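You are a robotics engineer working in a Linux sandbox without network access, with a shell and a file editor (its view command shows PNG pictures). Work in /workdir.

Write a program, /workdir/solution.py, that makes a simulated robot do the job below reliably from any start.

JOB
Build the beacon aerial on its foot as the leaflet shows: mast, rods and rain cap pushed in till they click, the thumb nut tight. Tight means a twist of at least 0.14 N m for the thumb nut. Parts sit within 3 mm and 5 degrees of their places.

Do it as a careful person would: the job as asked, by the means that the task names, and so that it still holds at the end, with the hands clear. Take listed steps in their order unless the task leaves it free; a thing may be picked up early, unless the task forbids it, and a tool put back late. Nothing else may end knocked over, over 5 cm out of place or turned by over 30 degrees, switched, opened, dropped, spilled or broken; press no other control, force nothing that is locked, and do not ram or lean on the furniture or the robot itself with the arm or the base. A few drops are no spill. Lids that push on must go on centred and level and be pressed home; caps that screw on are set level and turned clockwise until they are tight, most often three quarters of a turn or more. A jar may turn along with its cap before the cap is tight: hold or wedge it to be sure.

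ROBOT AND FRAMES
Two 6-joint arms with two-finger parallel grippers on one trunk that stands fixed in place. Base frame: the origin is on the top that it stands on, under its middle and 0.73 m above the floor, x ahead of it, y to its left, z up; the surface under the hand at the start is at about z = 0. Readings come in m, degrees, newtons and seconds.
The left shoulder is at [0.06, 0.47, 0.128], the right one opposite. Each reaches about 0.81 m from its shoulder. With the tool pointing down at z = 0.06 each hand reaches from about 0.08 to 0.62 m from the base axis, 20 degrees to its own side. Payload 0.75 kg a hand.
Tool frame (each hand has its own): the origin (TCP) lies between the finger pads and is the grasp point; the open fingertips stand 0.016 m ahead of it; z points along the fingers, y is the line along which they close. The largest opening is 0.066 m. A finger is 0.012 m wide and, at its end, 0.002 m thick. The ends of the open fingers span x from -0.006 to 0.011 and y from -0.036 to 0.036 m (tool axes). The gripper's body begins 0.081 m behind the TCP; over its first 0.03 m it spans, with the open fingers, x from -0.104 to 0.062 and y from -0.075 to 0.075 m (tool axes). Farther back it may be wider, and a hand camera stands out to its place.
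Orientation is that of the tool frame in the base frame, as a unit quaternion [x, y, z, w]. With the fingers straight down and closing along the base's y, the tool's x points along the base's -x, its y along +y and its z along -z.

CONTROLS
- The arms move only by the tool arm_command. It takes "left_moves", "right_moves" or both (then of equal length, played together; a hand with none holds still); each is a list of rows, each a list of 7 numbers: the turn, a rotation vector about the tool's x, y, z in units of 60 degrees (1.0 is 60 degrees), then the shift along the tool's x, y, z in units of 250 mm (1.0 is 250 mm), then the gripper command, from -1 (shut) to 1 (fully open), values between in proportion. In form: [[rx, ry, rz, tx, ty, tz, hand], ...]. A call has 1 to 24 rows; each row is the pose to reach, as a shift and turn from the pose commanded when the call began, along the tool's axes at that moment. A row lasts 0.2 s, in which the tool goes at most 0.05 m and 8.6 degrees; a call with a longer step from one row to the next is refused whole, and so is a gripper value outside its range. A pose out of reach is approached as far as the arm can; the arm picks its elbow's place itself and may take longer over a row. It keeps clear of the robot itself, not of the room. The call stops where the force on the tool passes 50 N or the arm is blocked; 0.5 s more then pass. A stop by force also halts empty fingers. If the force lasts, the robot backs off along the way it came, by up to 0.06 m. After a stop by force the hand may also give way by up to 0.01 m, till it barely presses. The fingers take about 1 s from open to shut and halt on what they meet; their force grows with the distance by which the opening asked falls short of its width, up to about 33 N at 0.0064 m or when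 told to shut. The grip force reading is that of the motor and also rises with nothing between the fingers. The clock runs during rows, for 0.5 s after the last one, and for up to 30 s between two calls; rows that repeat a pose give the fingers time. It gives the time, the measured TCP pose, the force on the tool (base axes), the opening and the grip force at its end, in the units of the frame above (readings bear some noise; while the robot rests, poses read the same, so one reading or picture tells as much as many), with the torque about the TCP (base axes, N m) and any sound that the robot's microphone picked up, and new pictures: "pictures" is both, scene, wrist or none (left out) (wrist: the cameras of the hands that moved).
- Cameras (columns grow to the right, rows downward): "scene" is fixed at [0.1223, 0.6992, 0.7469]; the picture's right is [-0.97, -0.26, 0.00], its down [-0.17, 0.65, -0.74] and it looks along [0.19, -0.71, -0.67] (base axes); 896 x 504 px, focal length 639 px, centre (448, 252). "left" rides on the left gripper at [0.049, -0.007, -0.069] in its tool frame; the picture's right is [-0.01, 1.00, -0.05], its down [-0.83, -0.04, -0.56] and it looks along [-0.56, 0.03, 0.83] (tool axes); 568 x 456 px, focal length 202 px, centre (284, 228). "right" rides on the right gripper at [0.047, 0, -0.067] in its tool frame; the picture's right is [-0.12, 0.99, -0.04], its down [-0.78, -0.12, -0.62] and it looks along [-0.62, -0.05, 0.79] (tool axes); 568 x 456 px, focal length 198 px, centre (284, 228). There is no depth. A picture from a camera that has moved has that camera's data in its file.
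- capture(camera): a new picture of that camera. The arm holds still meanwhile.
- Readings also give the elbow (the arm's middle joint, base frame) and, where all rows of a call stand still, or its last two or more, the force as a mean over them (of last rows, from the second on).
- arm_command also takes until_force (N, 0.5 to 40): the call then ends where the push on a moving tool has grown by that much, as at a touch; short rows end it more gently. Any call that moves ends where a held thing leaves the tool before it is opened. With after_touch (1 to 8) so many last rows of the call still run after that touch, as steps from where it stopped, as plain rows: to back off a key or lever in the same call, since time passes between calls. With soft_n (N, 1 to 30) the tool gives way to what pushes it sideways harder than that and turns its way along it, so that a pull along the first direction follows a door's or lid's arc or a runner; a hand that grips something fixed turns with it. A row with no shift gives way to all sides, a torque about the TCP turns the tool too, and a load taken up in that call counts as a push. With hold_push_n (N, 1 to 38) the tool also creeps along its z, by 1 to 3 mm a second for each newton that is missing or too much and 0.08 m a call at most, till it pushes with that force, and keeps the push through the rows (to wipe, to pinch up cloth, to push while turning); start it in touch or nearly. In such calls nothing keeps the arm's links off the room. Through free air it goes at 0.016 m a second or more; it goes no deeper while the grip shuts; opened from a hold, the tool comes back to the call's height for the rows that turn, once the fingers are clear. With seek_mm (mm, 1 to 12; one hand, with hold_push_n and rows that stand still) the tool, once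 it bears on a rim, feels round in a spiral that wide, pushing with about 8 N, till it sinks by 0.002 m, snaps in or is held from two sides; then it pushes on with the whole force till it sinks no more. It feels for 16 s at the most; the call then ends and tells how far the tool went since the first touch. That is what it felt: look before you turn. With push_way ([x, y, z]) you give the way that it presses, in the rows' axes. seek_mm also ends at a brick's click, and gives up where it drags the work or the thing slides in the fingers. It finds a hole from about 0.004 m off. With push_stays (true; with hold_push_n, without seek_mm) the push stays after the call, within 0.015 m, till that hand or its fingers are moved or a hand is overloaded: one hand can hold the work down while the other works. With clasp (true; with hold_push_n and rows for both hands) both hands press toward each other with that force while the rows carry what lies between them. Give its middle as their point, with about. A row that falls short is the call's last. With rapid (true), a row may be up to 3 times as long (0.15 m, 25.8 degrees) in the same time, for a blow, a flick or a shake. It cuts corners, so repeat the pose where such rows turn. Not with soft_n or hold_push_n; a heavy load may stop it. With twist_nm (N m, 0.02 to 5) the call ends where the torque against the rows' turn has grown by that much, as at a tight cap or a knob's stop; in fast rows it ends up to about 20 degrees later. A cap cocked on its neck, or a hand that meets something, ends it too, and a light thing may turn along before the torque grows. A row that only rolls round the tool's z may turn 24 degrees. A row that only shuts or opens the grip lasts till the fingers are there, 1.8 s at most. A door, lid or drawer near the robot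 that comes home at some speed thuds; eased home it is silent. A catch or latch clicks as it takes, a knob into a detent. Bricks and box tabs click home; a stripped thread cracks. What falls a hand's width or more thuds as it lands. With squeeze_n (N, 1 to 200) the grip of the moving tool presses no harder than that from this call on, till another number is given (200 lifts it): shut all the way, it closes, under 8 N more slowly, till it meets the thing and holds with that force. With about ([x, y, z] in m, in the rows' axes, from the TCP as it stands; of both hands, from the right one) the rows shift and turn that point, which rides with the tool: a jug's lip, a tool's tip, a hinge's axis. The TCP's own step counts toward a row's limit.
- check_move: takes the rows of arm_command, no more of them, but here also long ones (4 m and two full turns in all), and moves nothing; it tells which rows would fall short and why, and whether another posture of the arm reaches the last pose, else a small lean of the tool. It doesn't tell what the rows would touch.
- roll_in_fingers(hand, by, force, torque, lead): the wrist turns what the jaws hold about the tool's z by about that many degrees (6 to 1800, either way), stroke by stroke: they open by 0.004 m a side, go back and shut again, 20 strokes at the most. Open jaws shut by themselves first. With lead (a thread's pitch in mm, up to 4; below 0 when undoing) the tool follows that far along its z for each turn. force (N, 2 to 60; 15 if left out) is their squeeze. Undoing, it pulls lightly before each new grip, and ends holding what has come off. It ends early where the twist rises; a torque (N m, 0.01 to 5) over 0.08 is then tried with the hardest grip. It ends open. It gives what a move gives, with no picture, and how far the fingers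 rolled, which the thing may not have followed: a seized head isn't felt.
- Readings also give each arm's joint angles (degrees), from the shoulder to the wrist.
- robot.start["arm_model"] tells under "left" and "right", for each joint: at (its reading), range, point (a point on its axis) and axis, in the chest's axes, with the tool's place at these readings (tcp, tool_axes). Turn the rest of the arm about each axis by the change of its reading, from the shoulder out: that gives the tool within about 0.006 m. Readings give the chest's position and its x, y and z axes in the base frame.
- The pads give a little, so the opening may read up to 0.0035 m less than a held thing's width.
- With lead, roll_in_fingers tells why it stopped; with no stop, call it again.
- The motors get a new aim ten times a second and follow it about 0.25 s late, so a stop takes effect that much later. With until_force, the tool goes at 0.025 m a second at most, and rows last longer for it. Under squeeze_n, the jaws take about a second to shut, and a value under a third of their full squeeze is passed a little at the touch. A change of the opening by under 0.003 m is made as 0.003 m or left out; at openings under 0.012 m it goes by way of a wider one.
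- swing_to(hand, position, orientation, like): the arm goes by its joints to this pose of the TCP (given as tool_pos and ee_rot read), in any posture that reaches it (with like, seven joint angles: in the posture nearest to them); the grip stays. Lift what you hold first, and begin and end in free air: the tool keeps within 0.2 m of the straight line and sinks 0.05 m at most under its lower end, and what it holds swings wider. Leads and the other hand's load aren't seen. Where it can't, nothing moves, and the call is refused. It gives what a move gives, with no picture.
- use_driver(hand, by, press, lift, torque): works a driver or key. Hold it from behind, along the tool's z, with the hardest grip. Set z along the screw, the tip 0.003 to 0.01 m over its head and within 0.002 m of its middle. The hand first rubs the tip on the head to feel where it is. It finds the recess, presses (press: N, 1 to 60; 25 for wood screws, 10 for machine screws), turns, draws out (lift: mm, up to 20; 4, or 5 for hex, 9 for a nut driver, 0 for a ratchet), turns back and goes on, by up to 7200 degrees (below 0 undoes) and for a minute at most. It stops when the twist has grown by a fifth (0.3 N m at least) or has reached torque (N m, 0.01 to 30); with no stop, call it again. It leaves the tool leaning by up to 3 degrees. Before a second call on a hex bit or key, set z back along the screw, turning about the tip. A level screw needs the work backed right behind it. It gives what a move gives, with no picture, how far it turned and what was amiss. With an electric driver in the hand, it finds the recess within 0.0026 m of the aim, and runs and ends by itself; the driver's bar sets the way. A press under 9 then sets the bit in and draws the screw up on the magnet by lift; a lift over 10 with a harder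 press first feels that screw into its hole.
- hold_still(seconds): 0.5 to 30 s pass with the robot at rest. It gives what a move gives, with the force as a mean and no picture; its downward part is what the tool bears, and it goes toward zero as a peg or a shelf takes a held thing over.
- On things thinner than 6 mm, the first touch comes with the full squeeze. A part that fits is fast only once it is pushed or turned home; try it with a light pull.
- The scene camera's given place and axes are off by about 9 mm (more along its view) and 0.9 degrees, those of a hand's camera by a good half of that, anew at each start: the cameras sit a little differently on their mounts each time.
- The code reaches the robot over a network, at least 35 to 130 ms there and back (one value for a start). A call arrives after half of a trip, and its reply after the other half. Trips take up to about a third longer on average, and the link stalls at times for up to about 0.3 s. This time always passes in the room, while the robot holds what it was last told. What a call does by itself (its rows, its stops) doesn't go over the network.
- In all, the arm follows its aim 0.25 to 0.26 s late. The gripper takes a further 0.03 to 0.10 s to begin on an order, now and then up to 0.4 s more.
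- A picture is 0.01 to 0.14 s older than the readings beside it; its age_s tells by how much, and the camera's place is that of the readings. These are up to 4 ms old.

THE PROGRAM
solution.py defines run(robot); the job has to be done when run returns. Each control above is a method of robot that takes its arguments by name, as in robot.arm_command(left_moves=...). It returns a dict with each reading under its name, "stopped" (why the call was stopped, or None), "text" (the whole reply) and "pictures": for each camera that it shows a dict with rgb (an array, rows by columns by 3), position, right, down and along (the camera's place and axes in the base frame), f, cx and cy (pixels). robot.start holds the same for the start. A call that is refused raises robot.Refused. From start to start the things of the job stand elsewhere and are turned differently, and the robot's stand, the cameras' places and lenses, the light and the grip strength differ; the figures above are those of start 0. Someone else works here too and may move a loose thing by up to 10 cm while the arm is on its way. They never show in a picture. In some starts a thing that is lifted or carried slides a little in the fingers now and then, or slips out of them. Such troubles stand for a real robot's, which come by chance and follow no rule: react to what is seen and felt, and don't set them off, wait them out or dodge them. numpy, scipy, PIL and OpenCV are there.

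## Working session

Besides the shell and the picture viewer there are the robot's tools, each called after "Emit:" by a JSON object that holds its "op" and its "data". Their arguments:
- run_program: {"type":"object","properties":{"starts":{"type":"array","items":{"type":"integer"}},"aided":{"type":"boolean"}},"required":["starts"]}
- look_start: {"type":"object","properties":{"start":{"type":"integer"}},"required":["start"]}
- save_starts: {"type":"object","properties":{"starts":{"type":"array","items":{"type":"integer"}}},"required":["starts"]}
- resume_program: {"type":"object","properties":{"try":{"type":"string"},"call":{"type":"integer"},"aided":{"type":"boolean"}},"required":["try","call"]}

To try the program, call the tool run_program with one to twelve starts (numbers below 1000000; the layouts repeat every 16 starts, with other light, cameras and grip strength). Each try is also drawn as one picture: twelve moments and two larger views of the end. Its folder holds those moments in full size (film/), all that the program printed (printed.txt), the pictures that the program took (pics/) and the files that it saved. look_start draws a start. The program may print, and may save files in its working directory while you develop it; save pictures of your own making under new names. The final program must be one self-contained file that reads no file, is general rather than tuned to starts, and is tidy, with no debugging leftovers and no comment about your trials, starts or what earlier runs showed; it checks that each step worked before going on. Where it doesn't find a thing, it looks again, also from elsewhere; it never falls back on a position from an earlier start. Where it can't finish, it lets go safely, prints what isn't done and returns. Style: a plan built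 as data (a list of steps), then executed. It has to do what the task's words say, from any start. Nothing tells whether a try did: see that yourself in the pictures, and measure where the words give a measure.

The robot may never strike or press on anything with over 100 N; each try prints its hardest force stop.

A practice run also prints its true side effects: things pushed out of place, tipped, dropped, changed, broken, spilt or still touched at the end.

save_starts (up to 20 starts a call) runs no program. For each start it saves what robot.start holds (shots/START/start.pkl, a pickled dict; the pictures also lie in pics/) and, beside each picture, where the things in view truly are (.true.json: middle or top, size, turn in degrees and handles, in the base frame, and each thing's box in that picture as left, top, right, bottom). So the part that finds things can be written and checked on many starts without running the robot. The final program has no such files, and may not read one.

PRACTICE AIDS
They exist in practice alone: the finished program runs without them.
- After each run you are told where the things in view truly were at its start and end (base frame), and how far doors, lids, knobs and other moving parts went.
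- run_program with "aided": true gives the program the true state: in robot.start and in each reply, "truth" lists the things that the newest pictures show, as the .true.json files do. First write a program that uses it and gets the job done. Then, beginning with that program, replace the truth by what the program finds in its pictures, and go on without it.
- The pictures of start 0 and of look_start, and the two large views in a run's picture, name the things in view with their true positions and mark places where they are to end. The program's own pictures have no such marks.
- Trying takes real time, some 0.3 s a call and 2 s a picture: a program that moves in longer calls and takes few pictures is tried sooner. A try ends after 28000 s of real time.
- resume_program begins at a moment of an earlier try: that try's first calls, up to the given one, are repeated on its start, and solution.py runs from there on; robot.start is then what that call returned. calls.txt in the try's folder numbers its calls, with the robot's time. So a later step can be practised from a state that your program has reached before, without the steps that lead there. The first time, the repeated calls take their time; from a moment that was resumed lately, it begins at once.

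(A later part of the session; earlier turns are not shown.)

View /workdir/v/sc0.png

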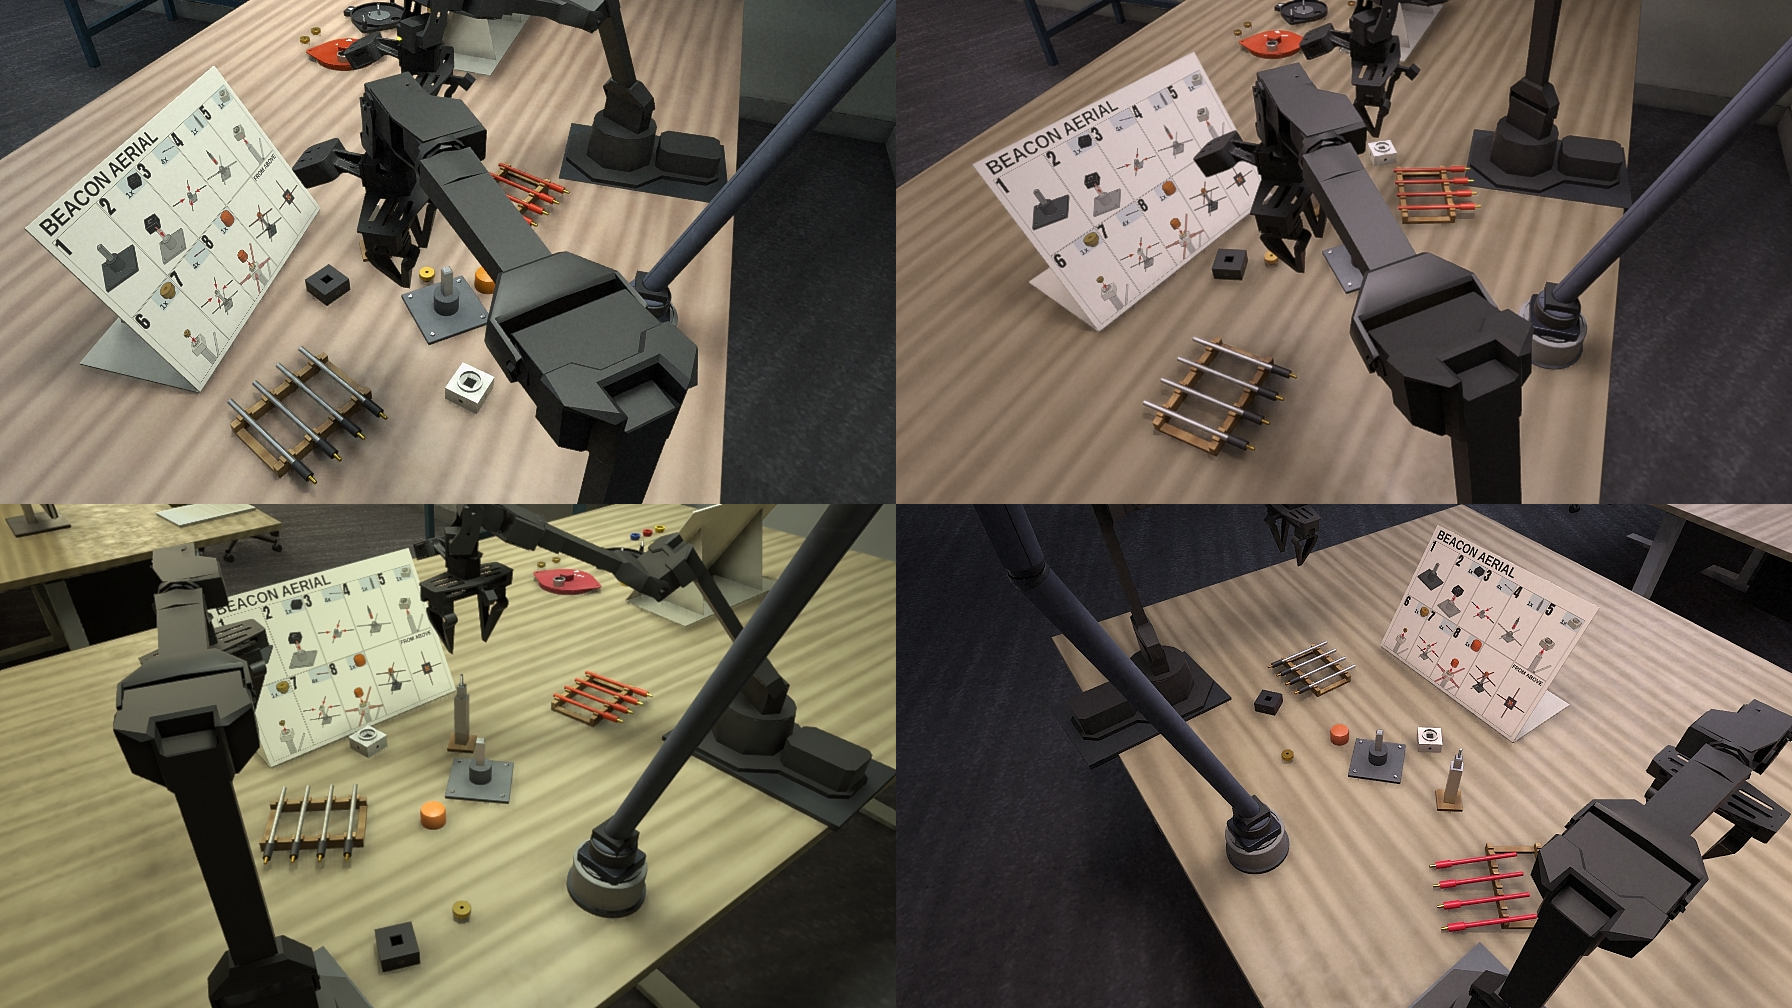

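View /workdir/v/sc1.png

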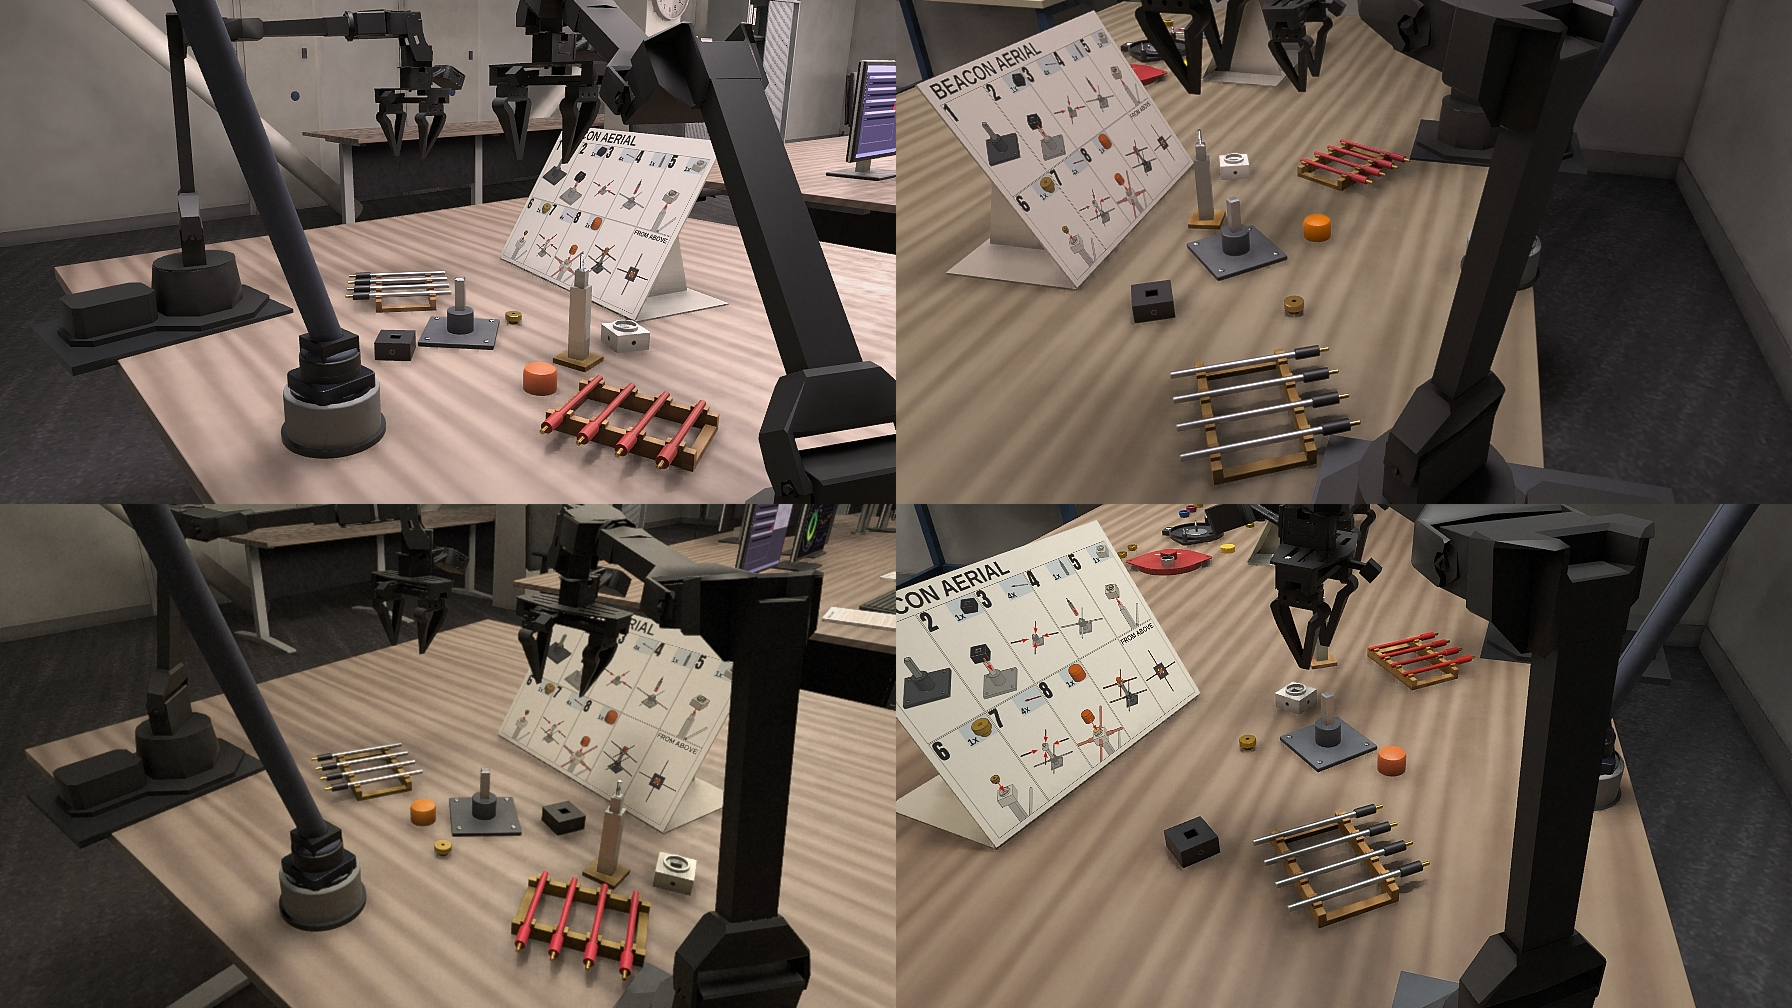

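View /workdir/v/sc2.png

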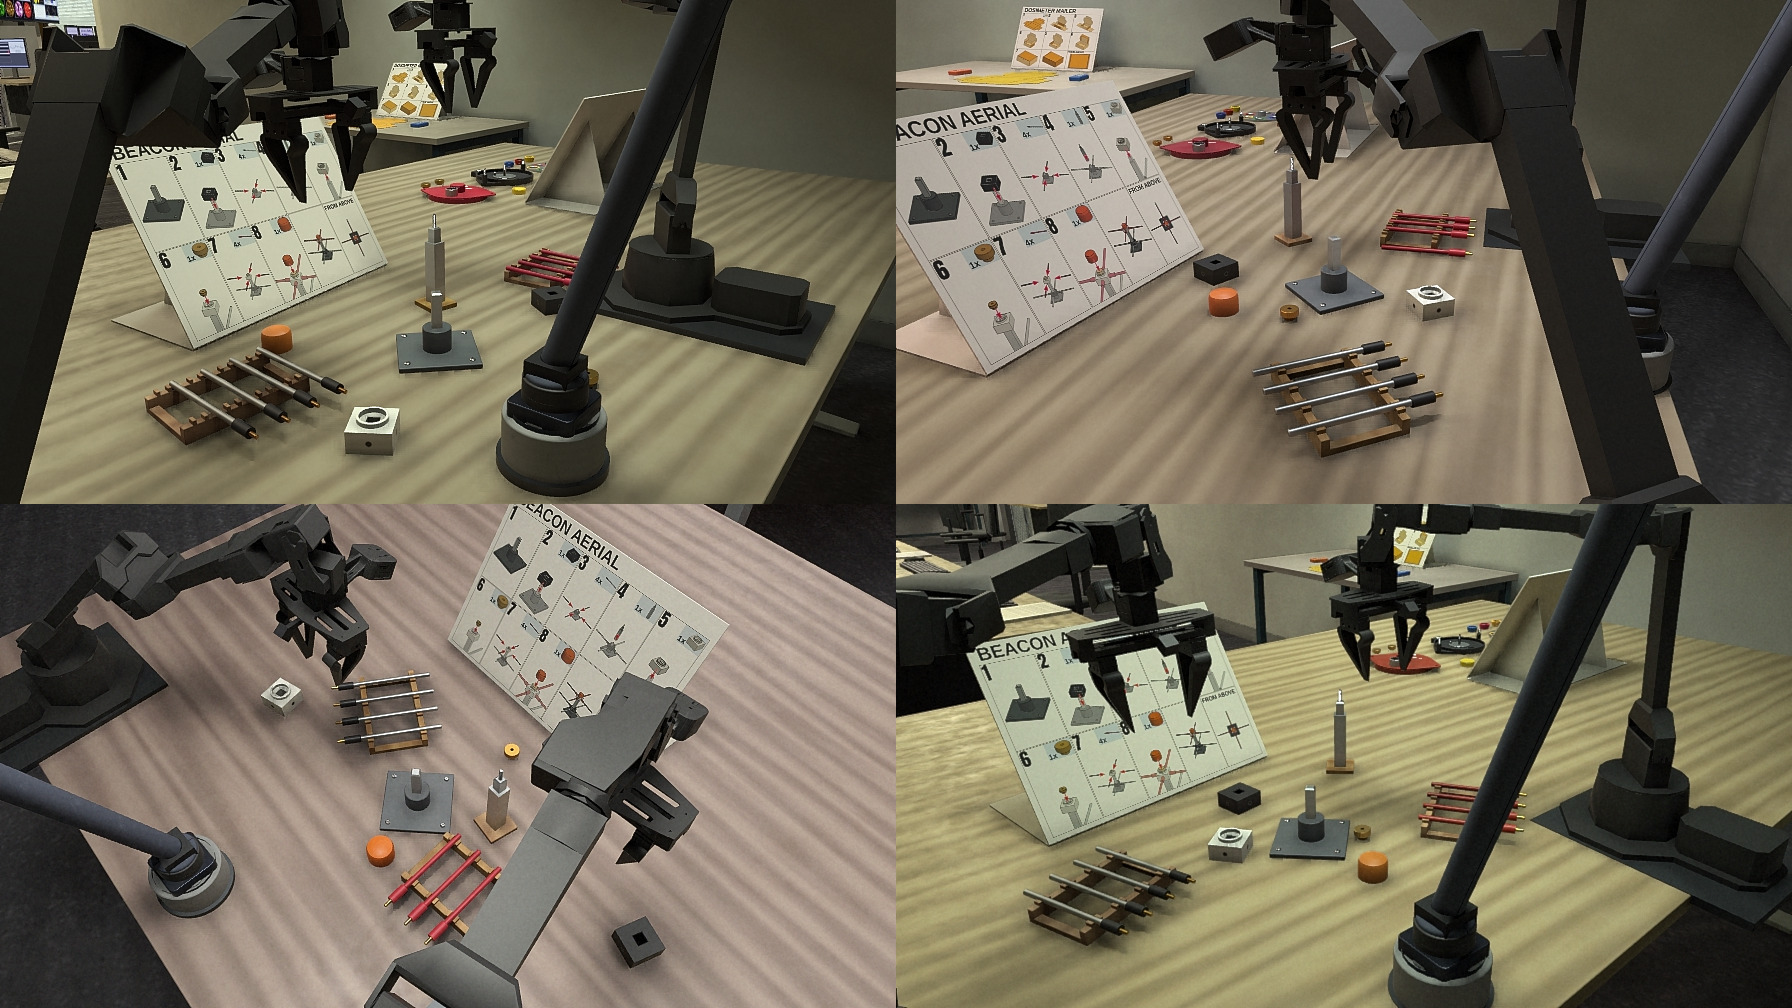

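View /workdir/v/sc3.png

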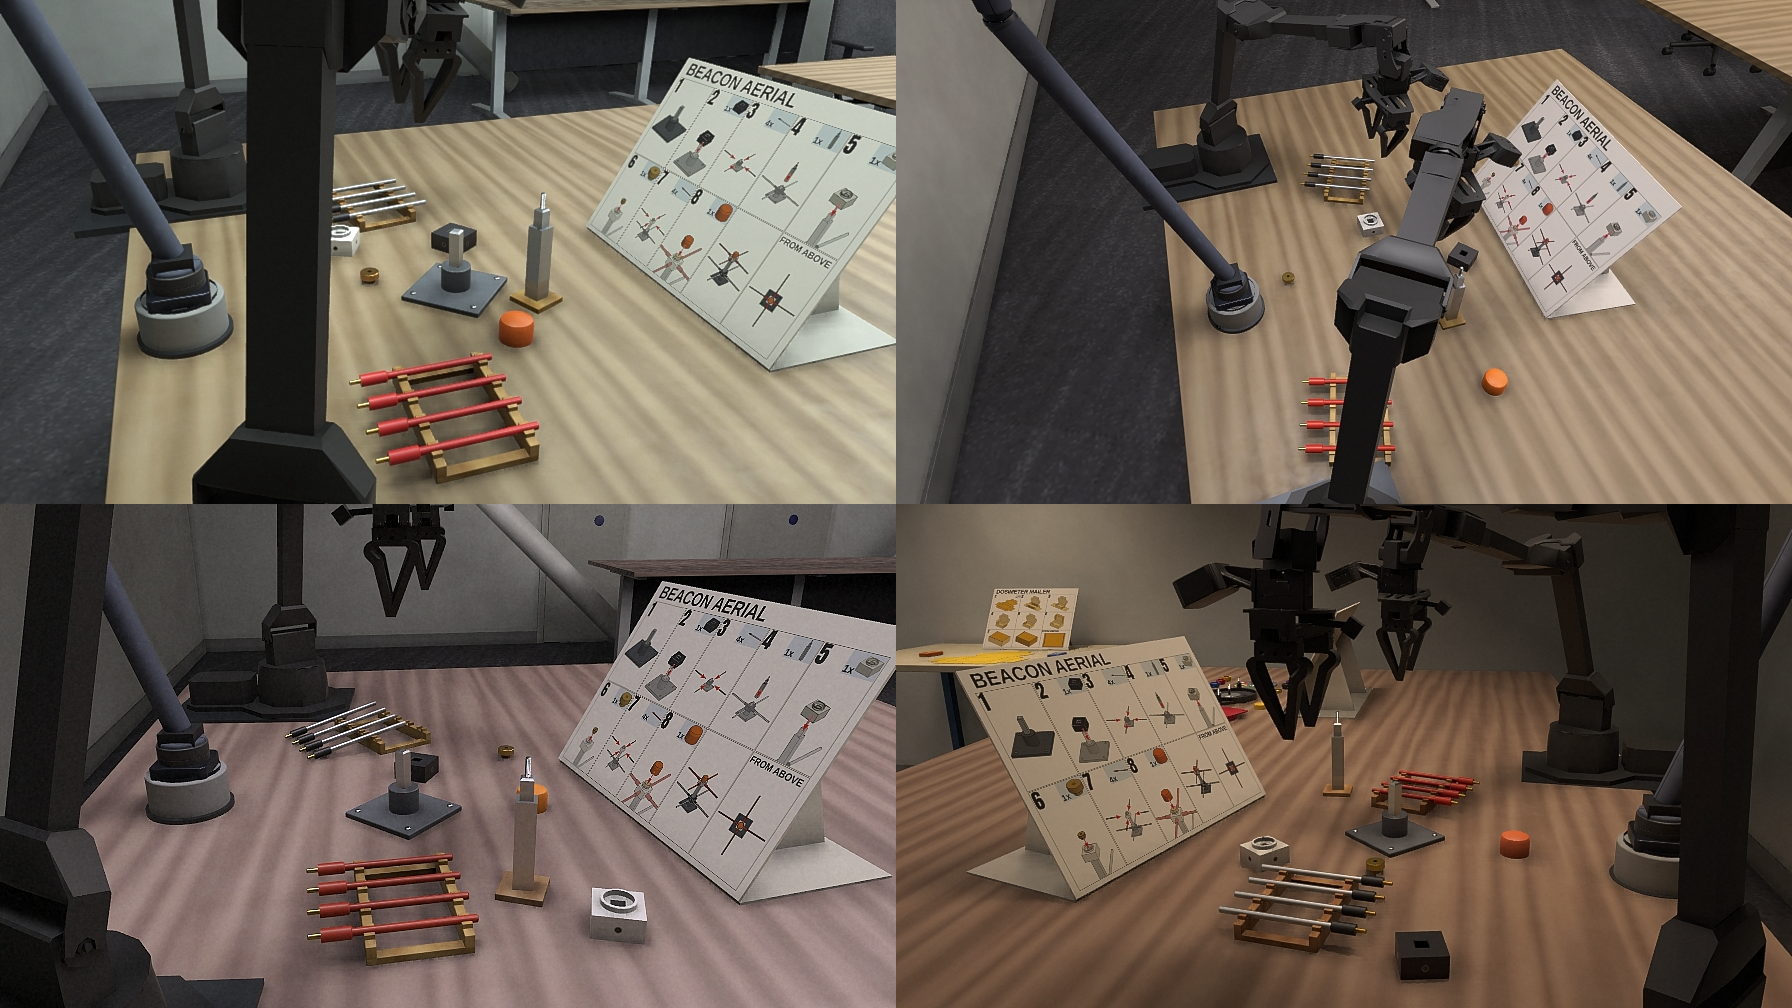

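```bash
cd /workdir; python3 -c "
import json,pickle,numpy as np
for i in range(16):
    T={}
    for c in ['scene','left','right']:
        for t in json.load(open(f'shots/{i}/pics/000_{c}.true.json'))['things']:
            T[(t['name'],tuple(t['centre']))]=t
    s=pickle.load(open(f'shots/{i}/start.pkl','rb'))
    print(i,'cam',s['pictures']['scene']['position'],s['pictures']['scene']['f'],'L',s['left_tool_pos'],'R',s['right_tool_pos'], s['arm_model']['left']['point'][1], s['chest position'])
    print('   ','; '.join('%s %.2f,%.2f,%.3f y%d'%(t['name'].replace('reflector','rf').replace('dipole','dp'),*t['centre'],t['yaw']) for k,t in sorted(T.items()) if not t['name'].endswith('rod') and t['name']!='mast block'))
    print('   ',sorted({(t['name'][:3]+t['name'][-3:],t['size'][0],t['size'][2],t['tilt']) for t in T.values()}) if i<4 else '')
"
```

```text
0 cam [0.1223 0.6992 0.7469] 639.1 L [0.2993, 0.1874, 0.2484] R [0.3461, -0.0706, 0.2466] [0.06, 0.47, 0.0] [-0.0, -0.0001, 0.1283]
    aerial mast 0.45,-0.06,0.079 y28; dp rod rack 0.25,-0.27,0.012 y-111; feed hub 0.22,0.18,0.015 y-105; rain cap 0.24,-0.03,0.015 y131; rf hub 0.48,0.05,0.012 y-117; rf rod rack 0.43,0.27,0.012 y-116; thumb nut 0.34,-0.02,0.007 y-41
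    [('aerast', 0.022, 0.143, 0), ('dipack', 0.158, 0.025, 0), ('diprod', 0.013, 0.155, 90), ('feehub', 0.049, 0.032, 0), ('masock', 0.049, 0.022, 0), ('raicap', 0.042, 0.031, 0), ('refack', 0.158, 0.025, 0), ('refhub', 0.049, 0.026, 0), ('refrod', 0.013, 0.175, 90), ('thunut', 0.026, 0.016, 0)]
1 cam [0.15   0.623  0.7319] 581.6 L [0.3301, 0.1218, 0.2463] R [0.3074, -0.1731, 0.2471] [0.06, 0.47, 0.0] [-0.0001, -0.0002, 0.1279]
    aerial mast 0.44,-0.22,0.079 y154; dp rod rack 0.24,-0.30,0.011 y-74; feed hub 0.35,-0.42,0.014 y119; rain cap 0.25,-0.04,0.014 y-124; rf hub 0.53,-0.02,0.011 y-170; rf rod rack 0.45,0.22,0.011 y-99; thumb nut 0.47,-0.06,0.006 y-3
    [('aerast', 0.022, 0.145, 0), ('dipack', 0.16, 0.025, 0), ('diprod', 0.013, 0.157, 90), ('feehub', 0.05, 0.032, 0), ('masock', 0.05, 0.022, 0), ('raicap', 0.042, 0.031, 0), ('refack', 0.16, 0.025, 0), ('refhub', 0.05, 0.026, 0), ('refrod', 0.013, 0.176, 90), ('thunut', 0.026, 0.016, 0)]
2 cam [-0.3511  0.5622  0.6962] 650.0 L [0.4027, 0.3389, 0.2396] R [0.3507, -0.0448, 0.2408] [0.06, 0.47, 0.0] [0.0001, 0.0002, 0.1281]
    aerial mast 0.40,-0.07,0.070 y122; feed hub 0.51,0.06,0.007 y-81; leaflet 0.66,0.02,0.124 y-92; rain cap 0.27,0.10,0.006 y-47; rf hub 0.10,0.29,0.004 y155; rf rod rack 0.38,0.25,0.003 y-127; thumb nut 0.10,0.19,-0.001 y33
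    [('aerast', 0.022, 0.143, 0), ('diprod', 0.013, 0.155, 90), ('feehub', 0.049, 0.032, 0), ('lealet', 0.42, 0.265, 0), ('masock', 0.049, 0.022, 0), ('raicap', 0.041, 0.031, 0), ('refack', 0.158, 0.025, 0), ('refhub', 0.049, 0.026, 0), ('refrod', 0.013, 0.174, 90), ('thunut', 0.026, 0.016, 0)]
3 cam [-0.2252 -0.507   0.8085] 551.9 L [0.3996, 0.4288, 0.2394] R [0.3952, -0.4691, 0.2033] [0.06, 0.47, 0.0] [-0.0, -0.0, 0.128]
    aerial mast 0.33,-0.14,0.069 y129; dp rod rack 0.30,-0.34,0.005 y-129; feed hub 0.41,-0.01,0.008 y-42; rain cap 0.28,0.12,0.008 y150; rf hub 0.22,0.29,0.005 y-147; rf rod rack 0.37,0.32,0.005 y-93; thumb nut 0.16,0.14,0.001 y-139
    [('aerast', 0.021, 0.136, 0), ('dipack', 0.15, 0.023, 0), ('diprod', 0.012, 0.147, 79), ('diprod', 0.012, 0.147, 80), ('feehub', 0.047, 0.03, 0), ('masock', 0.047, 0.021, 0), ('raicap', 0.039, 0.029, 0), ('refack', 0.15, 0.023, 0), ('refhub', 0.047, 0.024, 0), ('refrod', 0.012, 0.166, 90), ('thunut', 0.024, 0.015, 0)]
4 cam [-0.3657 -0.5739  0.3624] 683.8 L [0.3947, 0.3305, 0.2418] R [0.2864, -0.0389, 0.2723] [0.06, 0.47, 0.0] [-0.0, -0.0002, 0.1279]
    aerial mast 0.33,-0.07,0.072 y-75; dp rod rack 0.23,-0.22,0.006 y-77; feed hub 0.43,-0.08,0.009 y-119; rain cap 0.24,-0.09,0.009 y66; rf hub 0.18,0.12,0.006 y131; rf rod rack 0.35,0.30,0.006 y-128; thumb nut 0.38,0.08,0.002 y-124
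    
5 cam [0.0634 0.8609 0.5091] 692.4 L [0.2979, 0.2944, 0.3451] R [0.2873, -0.0246, 0.243] [0.06, 0.47, 0.0] [0.0001, 0.0001, 0.1279]
    aerial mast 0.45,-0.04,0.076 y-73; dp rod rack 0.28,-0.29,0.008 y-115; feed hub 0.47,-0.23,0.012 y-68; rain cap 0.27,-0.04,0.011 y28; rf hub 0.43,0.19,0.009 y-63; rf rod rack 0.25,0.35,0.008 y-63; thumb nut 0.26,0.16,0.004 y-116
    
6 cam [-0.3666 -0.5217  0.5145] 610.6 L [0.3214, 0.1451, 0.2393] R [0.3254, -0.1353, 0.2386] [0.06, 0.47, 0.0] [0.0001, 0.0, 0.128]
    aerial mast 0.29,-0.25,0.070 y99; feed hub 0.34,-0.32,0.008 y107; leaflet 0.59,-0.09,0.125 y-107; rain cap 0.23,0.04,0.007 y164; rf hub 0.36,-0.14,0.005 y-26; rf rod rack 0.27,0.20,0.004 y-117; thumb nut 0.18,-0.05,0.000 y126
    
7 cam [0.1072 0.8131 0.5495] 692.4 L [0.3045, 0.1786, 0.2464] R [0.3431, -0.083, 0.2446] [0.06, 0.47, 0.0] [-0.0, -0.0, 0.1281]
    aerial mast 0.44,-0.27,0.076 y124; dp rod rack 0.28,-0.29,0.012 y-47; feed hub 0.43,-0.11,0.015 y162; rain cap 0.25,0.03,0.014 y18; rf hub 0.44,0.25,0.012 y141; rf rod rack 0.27,0.24,0.012 y-50; thumb nut 0.46,0.03,0.007 y19
    
8 cam [-0.2583  0.4974  0.391 ] 670.9 L [0.2871, 0.0214, 0.2363] R [0.3291, -0.2977, 0.3025] [0.06, 0.47, 0.0] [0.0002, 0.0, 0.128]
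    aerial mast 0.34,-0.25,0.068 y171; dp rod rack 0.27,-0.48,0.003 y-87; feed hub 0.16,0.08,0.006 y32; rain cap 0.42,-0.00,0.006 y34; rf hub 0.19,-0.34,0.003 y147; rf rod rack 0.35,0.12,0.003 y-97; thumb nut 0.04,-0.16,-0.002 y121
    
9 cam [0.1634 0.757  0.4189] 692.4 L [0.3477, 0.0573, 0.2445] R [0.3349, -0.2493, 0.2752] [0.06, 0.47, 0.0] [0.0001, -0.0, 0.128]
    aerial mast 0.48,-0.32,0.076 y-123; dp rod rack 0.28,-0.39,0.011 y-93; feed hub 0.23,-0.10,0.015 y35; rain cap 0.50,-0.04,0.014 y24; rf hub 0.55,-0.14,0.012 y-30; rf rod rack 0.30,0.14,0.011 y-54; thumb nut 0.41,-0.04,0.007 y143
    
10 cam [-0.0194 -0.5494  0.8903] 664.6 L [0.2878, 0.0046, 0.2366] R [0.3234, -0.4144, 0.2746] [0.06, 0.47, 0.0] [0.0, -0.0001, 0.1281]
    aerial mast 0.38,-0.24,0.070 y85; dp rod rack 0.27,-0.28,0.004 y-88; feed hub 0.29,0.19,0.007 y101; rain cap 0.22,-0.15,0.007 y132; rf hub 0.38,-0.50,0.005 y-111; rf rod rack 0.41,0.04,0.004 y-124; thumb nut 0.49,-0.17,0.000 y165
    
11 cam [-0.3898  0.4229  0.512 ] 692.4 L [0.322, 0.1436, 0.2456] R [0.3012, -0.183, 0.2461] [0.06, 0.47, 0.0] [0.0001, -0.0, 0.128]
    aerial mast 0.50,-0.26,0.076 y-38; dp rod rack 0.24,-0.29,0.011 y-54; feed hub 0.37,0.04,0.014 y131; rain cap 0.20,-0.08,0.014 y-57; rf hub 0.48,-0.04,0.011 y12; rf rod rack 0.37,0.21,0.011 y-67; thumb nut 0.29,-0.13,0.007 y-67
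    
12 cam [ 0.04   -0.775   0.4546] 692.4 L [0.3397, 0.2429, 0.2433] R [0.2746, -0.0899, 0.2764] [0.06, 0.47, 0.0] [-0.0001, -0.0001, 0.1281]
    aerial mast 0.43,-0.07,0.075 y21; dp rod rack 0.25,-0.26,0.007 y-92; feed hub 0.23,0.17,0.010 y63; rain cap 0.37,-0.14,0.010 y-24; rf hub 0.39,0.12,0.007 y-147; rf rod rack 0.31,0.30,0.007 y-82; thumb nut 0.24,0.05,0.002 y20
    
13 cam [ 0.0158 -0.6273  0.7826] 500.4 L [0.3338, 0.1127, 0.2383] R [0.3352, -0.1084, 0.2379] [0.06, 0.47, 0.0] [0.0, -0.0001, 0.1279]
    aerial mast 0.39,-0.15,0.069 y88; dp rod rack 0.15,-0.29,0.004 y-108; feed hub 0.33,0.13,0.007 y-93; rain cap 0.40,-0.30,0.007 y-83; rf hub 0.48,-0.02,0.004 y-144; rf rod rack 0.33,0.30,0.004 y-116; thumb nut 0.12,0.04,0.000 y114
    
14 cam [ 0.2872 -0.848   0.3826] 692.4 L [0.311, 0.1672, 0.273] R [0.2736, -0.0908, 0.2739] [0.06, 0.47, 0.0] [0.0002, 0.0, 0.1282]
    aerial mast 0.40,-0.23,0.072 y80; dp rod rack 0.29,-0.26,0.007 y-81; feed hub 0.48,-0.29,0.010 y166; rain cap 0.45,-0.03,0.010 y57; rf hub 0.30,0.10,0.007 y-115; rf rod rack 0.24,0.27,0.007 y-56; thumb nut 0.43,0.17,0.002 y147
    
15 cam [0.1743 0.8698 0.3873] 692.4 L [0.3773, 0.2626, 0.2458] R [0.3364, -0.1033, 0.2444] [0.06, 0.47, 0.0] [-0.0001, 0.0001, 0.1283]
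    aerial mast 0.47,-0.23,0.075 y16; dp rod rack 0.34,-0.24,0.011 y-103; feed hub 0.49,0.07,0.015 y57; rain cap 0.17,-0.04,0.014 y36; rf hub 0.26,0.26,0.012 y-163; rf rod rack 0.41,0.19,0.011 y-93; thumb nut 0.34,0.06,0.007 y155
    
```

```bash
cd /workdir; python3 -c "
import cv2,numpy as np
def warp(i,pts):
    im=cv2.imread(f'shots/{i}/pics/000_scene.png')
    H=cv2.getPerspectiveTransform(np.float32(pts),np.float32([[0,0],[1400,0],[1400,900],[0,900]]))
    return cv2.warpPerspective(im,H,(1400,900),flags=cv2.INTER_CUBIC)
cv2.imwrite('v/leaf.png',warp(14,[[662,77],[925,122],[740,398],[558,258]]))
a=cv2.resize(cv2.imread('shots/14/pics/000_scene.png')[220:470,290:670],None,fx=4,fy=4,interpolation=cv2.INTER_CUBIC)
cv2.imwrite('v/a.png',a)
"
```

```text
(no output)
```

View /workdir/v/leaf.png

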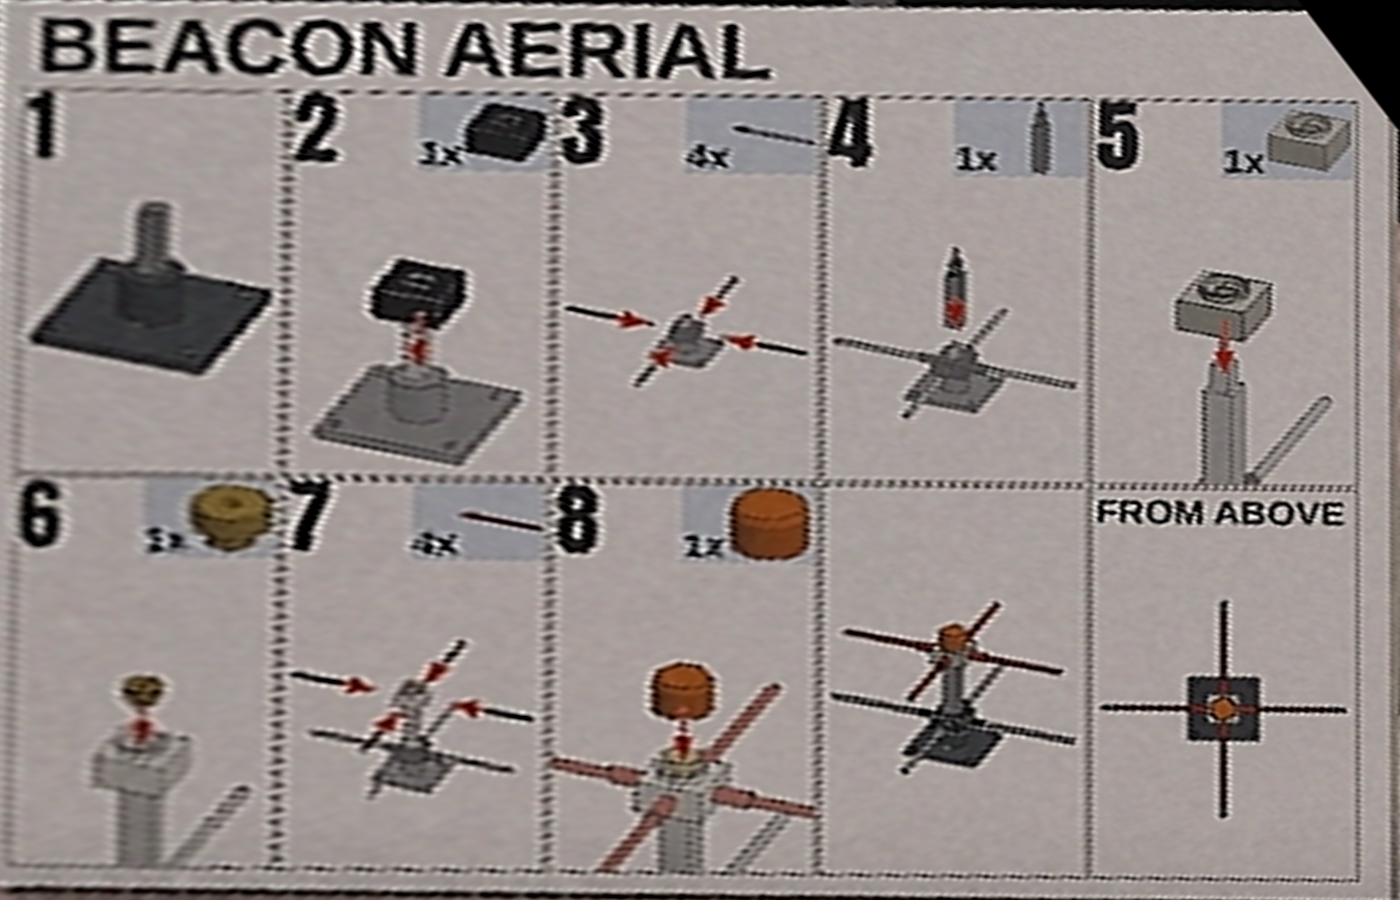

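View /workdir/v/a.png

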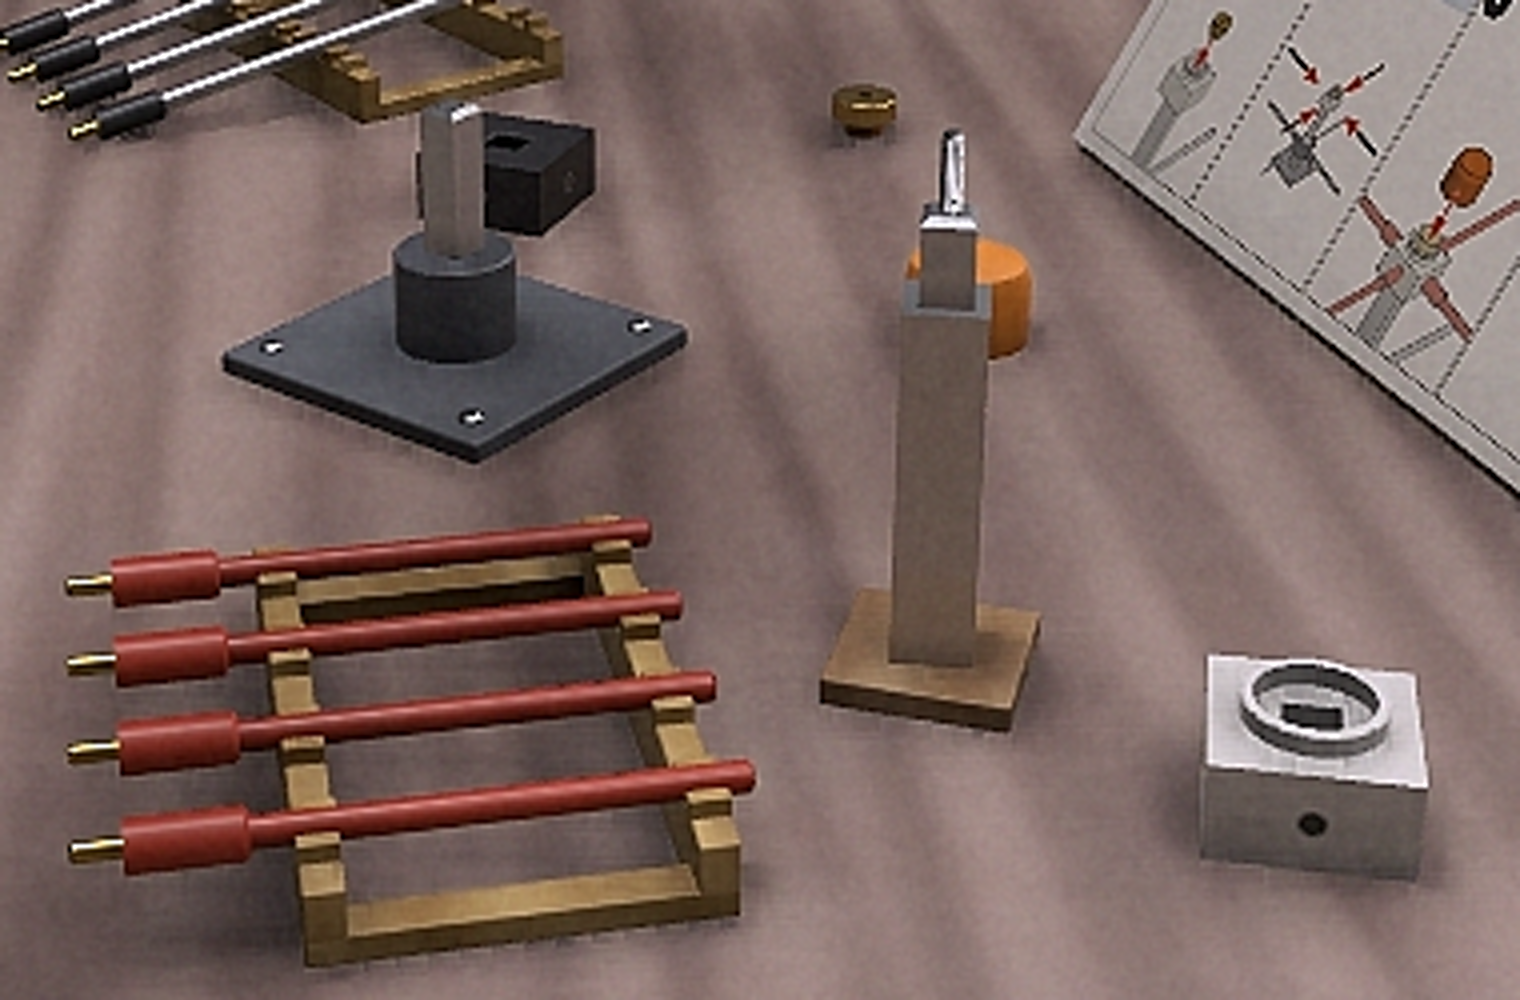

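```bash
cd /workdir
python3 -c "
import pickle,numpy as np,json
px={0:(446,311),1:(1365-896,262),2:(479,781-504),3:(1377-896,760-504),4:(460,331),5:(1236-896,251),6:(485,816-504),7:(1328-896,741-504),8:(438,350),9:(1334-896,289),10:(417,801-504),11:(1309-896,837-504),12:(455,288),14:(403,809-504),15:(1395-896,833-504)}
for i,(u,v) in px.items():
    c=pickle.load(open(f'shots/{i}/start.pkl','rb'))['pictures']['scene']
    d=c['along']+c['right']*(u-c['cx'])/c['f']+c['down']*(v-c['cy'])/c['f']
    p=c['position']+d*(0.0-c['position'][2])/d[2]
    print(i,p.round(3),'dL %.3f dR %.3f'%(np.hypot(p[0]-.06,p[1]-.47),np.hypot(p[0]-.06,p[1]+.47)))
"
cat > solution.py <<'E'
import numpy as np, time, pickle, os
from scipy.spatial.transform import Rotation as Ro
def run(robot):
    print(os.getcwd(), os.listdir('.'))
    st={'r':robot.start}
    def pose(h): return np.array(st['r'][h+'_tool_pos']), Ro.from_quat(st['r'][h+'_ee_rot']).as_matrix()
    def go(h,p,R,g=1,pic=None,**k):
        p0,R0=pose(h); t=R0.T@(p-p0); w=Ro.from_matrix(R0.T@R).as_rotvec(degrees=True)
        n=int(max(1,np.ceil(np.linalg.norm(t)/0.03),np.ceil(np.linalg.norm(w)/8)))
        rows=[[*(w/60*(i+1)/n),*(t/.25*(i+1)/n),g] for i in range(n)]
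        t0=time.time()
        if pic: k['pictures']=pic
        st['r']=robot.arm_command(**{h+'_moves':[[float(x) for x in r] for r in rows]},**k)
        p1,R1=pose(h)
        print('go n',n,'err mm',((p1-p)*1e3).round(1),'deg',Ro.from_matrix(R1@R.T).as_rotvec(degrees=True).round(2),'F',st['r'][h+'_wrist_force'],'T',st['r'][h+'_torque'],st['r'][h+'_joint angles'],'t',st['r']['time_s'],'real %.2f'%(time.time()-t0))
    def step(h,d,g=1):
        p0,R0=pose(h); t=R0.T@np.array(d)
        st['r']=robot.arm_command(**{h+'_moves':[[0,0,0,*[float(x) for x in t/.25],g]]})
        p1,R1=pose(h)
        print('step',np.array(d)*1e3,'->',((p1-p0)*1e3).round(1),'F',st['r'][h+'_wrist_force'],st['r'][h+'_joint angles'])
    D=np.diag([-1.,1,-1])
    h='left'
    go(h,np.array([.32,.15,.16]),D)
    print(st['r'])
    for _ in range(3): go(h,np.array([.32,.15,.16]),D)
    for ax in range(3):
        for s in (1,-1):
            for _ in range(8):
                d=np.zeros(3); d[ax]=s*.002; step(h,d)
    print(robot.check_move(left_moves=[[0,0,0,-2,0,0,1]]))
    for yaw in (0,60,120,180):
        R=Ro.from_euler('z',-yaw,degrees=True).as_matrix()@D
        go(h,np.array([.31,.05,.14]),R)
        go(h,np.array([.31,.05,.13]),R,pic='both')
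    print(st['r'].get('truth'))
    c=robot.capture(camera='left'); print({k:v for k,v in c.items() if k not in('pictures','truth')})
E
```

```text
0 [0.3   0.042 0.   ] dL 0.491 dR 0.565
1 [ 0.307 -0.094  0.   ] dL 0.616 dR 0.450
2 [ 0.277 -0.015  0.   ] dL 0.531 dR 0.504
3 [0.315 0.033 0.   ] dL 0.506 dR 0.564
4 [0.259 0.088 0.   ] dL 0.431 dR 0.592
5 [0.38  0.056 0.   ] dL 0.524 dR 0.616
6 [ 0.263 -0.043  0.   ] dL 0.551 dR 0.473
7 [ 0.376 -0.056  0.   ] dL 0.613 dR 0.521
8 [ 0.242 -0.138  0.   ] dL 0.634 dR 0.379
9 [ 0.365 -0.141 -0.   ] dL 0.683 dR 0.448
10 [ 0.311 -0.142  0.   ] dL 0.661 dR 0.413
11 [ 0.34  -0.085  0.   ] dL 0.621 dR 0.476
12 [ 0.334 -0.001  0.   ] dL 0.545 dR 0.543
14 [ 0.263 -0.001  0.   ] dL 0.513 dR 0.511
15 [ 0.328 -0.062  0.   ] dL 0.596 dR 0.488
```

Emit:
{"op": "run_program", "data": {"starts": [0], "aided": true}}

```text
start 0: the program ran to its end; ended at 52 s after 62 calls; force stops 0; side effects: none; picture: runs/002_start0/film.png
truly, at the start (base frame, m): reflector hub middle [0.485, 0.046, 0.012], turned -117.0 degrees; feed hub middle [0.221, 0.179, 0.015], turned -105.0 degrees; aerial mast middle [0.445, -0.064, 0.079], turned 28.0 degrees; reflector rod middle [0.443, 0.33, 0.023], turned -116.0 degrees; reflector rod middle [0.425, 0.294, 0.023], turned -116.0 degrees; reflector rod middle [0.408, 0.259, 0.023], turned -116.0 degrees; reflector rod middle [0.39, 0.223, 0.023], turned -116.0 degrees; dipole rod middle [0.256, -0.205, 0.023], turned -111.0 degrees; dipole rod middle [0.242, -0.242, 0.023], turned -111.0 degrees; dipole rod middle [0.227, -0.279, 0.023], turned -111.0 degrees; dipole rod middle [0.213, -0.316, 0.023], turned -111.0 degrees; thumb nut middle [0.34, -0.022, 0.007],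 turned -41.0 degrees; rain cap middle [0.242, -0.034, 0.015], turned 131.0 degrees; mast block middle [0.445, -0.064, 0.01], turned -61.0 degrees; reflector rod rack middle [0.427, 0.272, 0.012], turned -116.0 degrees; dipole rod rack middle [0.254, -0.268, 0.012], turned -111.0 degrees
truly, at the end (base frame, m): reflector hub middle [0.485, 0.046, 0.012], turned -117.0 degrees; feed hub middle [0.221, 0.179, 0.015], turned -105.0 degrees; aerial mast middle [0.445, -0.064, 0.079], turned 28.0 degrees; reflector rod middle [0.443, 0.33, 0.023], turned -116.0 degrees; reflector rod middle [0.425, 0.294, 0.023], turned -116.0 degrees; reflector rod middle [0.408, 0.259, 0.023], turned -116.0 degrees; reflector rod middle [0.39, 0.223, 0.023], turned -116.0 degrees; dipole rod middle [0.256, -0.205, 0.023], turned -111.0 degrees; dipole rod middle [0.242, -0.242, 0.023], turned -111.0 degrees; dipole rod middle [0.227, -0.279, 0.023], turned -111.0 degrees; dipole rod middle [0.213, -0.316, 0.023], turned -111.0 degrees; thumb nut middle [0.34, -0.022, 0.007], turned -41.0 degrees; rain cap middle [0.242, -0.034, 0.015], turned 131.0 degrees; mast block middle [0.445, -0.064, 0.01], turned -61.0 degrees; reflector rod rack middle [0.427, 0.272, 0.012], turned -116.0 degrees; leaflet middle [0.674, 0.069, 0.132], turned -90.0 degrees
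rr mm [12.1  2.6  2.3] deg [-0.7  -0.   30.38] F [-1.2, 2.0, -0.7] T [-0.12, 0.01, -0.04] [57.8, 27.7, 0.0, 68.7, 0.2, 82.8, -92.0] t 51.9 real 1.93
[{'name': 'reflector hub', 'centre': [0.485, 0.046, 0.012], 'size': [0.049, 0.049, 0.026], 'yaw': -117.0, 'tilt': 0, 'foot_top_z': [0.0, 0.025]}, {'name': 'feed hub', 'centre': [0.221, 0.179, 0.015], 'size': [0.049, 0.049, 0.032], 'yaw': -105.0, 'tilt': 0, 'foot_top_z': [0.0, 0.031]}, {'name': 'aerial mast', 'centre': [0.445, -0.064, 0.079], 'size': [0.022, 0.022, 0.143], 'yaw': 28.0, 'tilt': 0, 'foot_top_z': [0.007, 0.151]}, {'name': 'reflector rod', 'centre': [0.443, 0.33, 0.023], 'size': [0.013, 0.013, 0.175], 'yaw': -116.0, 'tilt': 90, 'foot_top_z': [0.017, 0.03]}, {'name': 'reflector rod', 'centre': [0.425, 0.294, 0.023], 'size': [0.013, 0.013, 0.175], 'yaw': -116.0, 'tilt': 90, 'foot_top_z': [0.017, 0.03]}, {'name': 'reflector rod', 'centre': [0.408, 0.259, 0.023], 'size': [0.013, 0.013, 0.175], 'yaw': -116.0, 'tilt': 90, 'foot_top_z': [0.017, 0.03]}, {'name': 'reflector rod', 'centre': [0.39, 0.223, 0.023], 'size': [0.013, 0.013, 0.175], 'yaw': -116.0, 'tilt': 90, 'foot_top_z': [0.017, 0.03]}, {'name': 'dipole rod', 'centre': [0.256, -0.205, 0.023], 'size': [0.013, 0.013, 0.155], 'yaw': -111.0, 'tilt': 90, 'foot_top_z': [0.017, 0.03]}, {'name': 'dipole rod', 'centre': [0.242, -0.242, 0.023], 'size': [0.013, 0.013, 0.155], 'yaw': -111.0, 'tilt': 90, 'foot_top_z': [0.017, 0.03]}, {'name': 'dipole rod', 'centre': [0.227, -0.279, 0.023], 'size': [0.013, 0.013, 0.155], 'yaw': -111.0, 'tilt': 90, 'foot_top_z': [0.017, 0.03]}, {'name': 'dipole rod', 'centre': [0.213, -0.316, 0.023], 'size': [0.013, 0.013, 0.155], 'yaw': -111.0, 'tilt': 90, 'foot_top_z': [0.017, 0.03]}, {'name': 'thumb nut', 'centre': [0.34, -0.022, 0.007], 'size':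 [0.026, 0.026, 0.016], 'yaw': -41.0, 'tilt': 0, 'foot_top_z': [0.0, 0.015]}, {'name': 'rain cap', 'centre': [0.242, -0.034, 0.015], 'size': [0.042, 0.042, 0.031], 'yaw': 131.0, 'tilt': 0, 'foot_top_z': [0.0, 0.03]}, {'name': 'mast block', 'centre': [0.445, -0.064, 0.01], 'size': [0.049, 0.049, 0.022], 'yaw': -61.0, 'tilt': 0, 'foot_top_z': [0.0, 0.021]}, {'name': 'reflector rod rack', 'centre': [0.427, 0.272, 0.012], 'size': [0.158, 0.099, 0.025], 'yaw': -116.0, 'tilt': 0, 'foot_top_z': [0.0, 0.024]}, {'name': 'leaflet', 'centre': [0.674, 0.069, 0.132], 'size': [0.42, 0.193, 0.265], 'yaw': -90.0, 'tilt': 0, 'foot_top_z': [0.0, 0.265]}]
{'stopped': None, 'text': 'taken', 'taken': ''}
```

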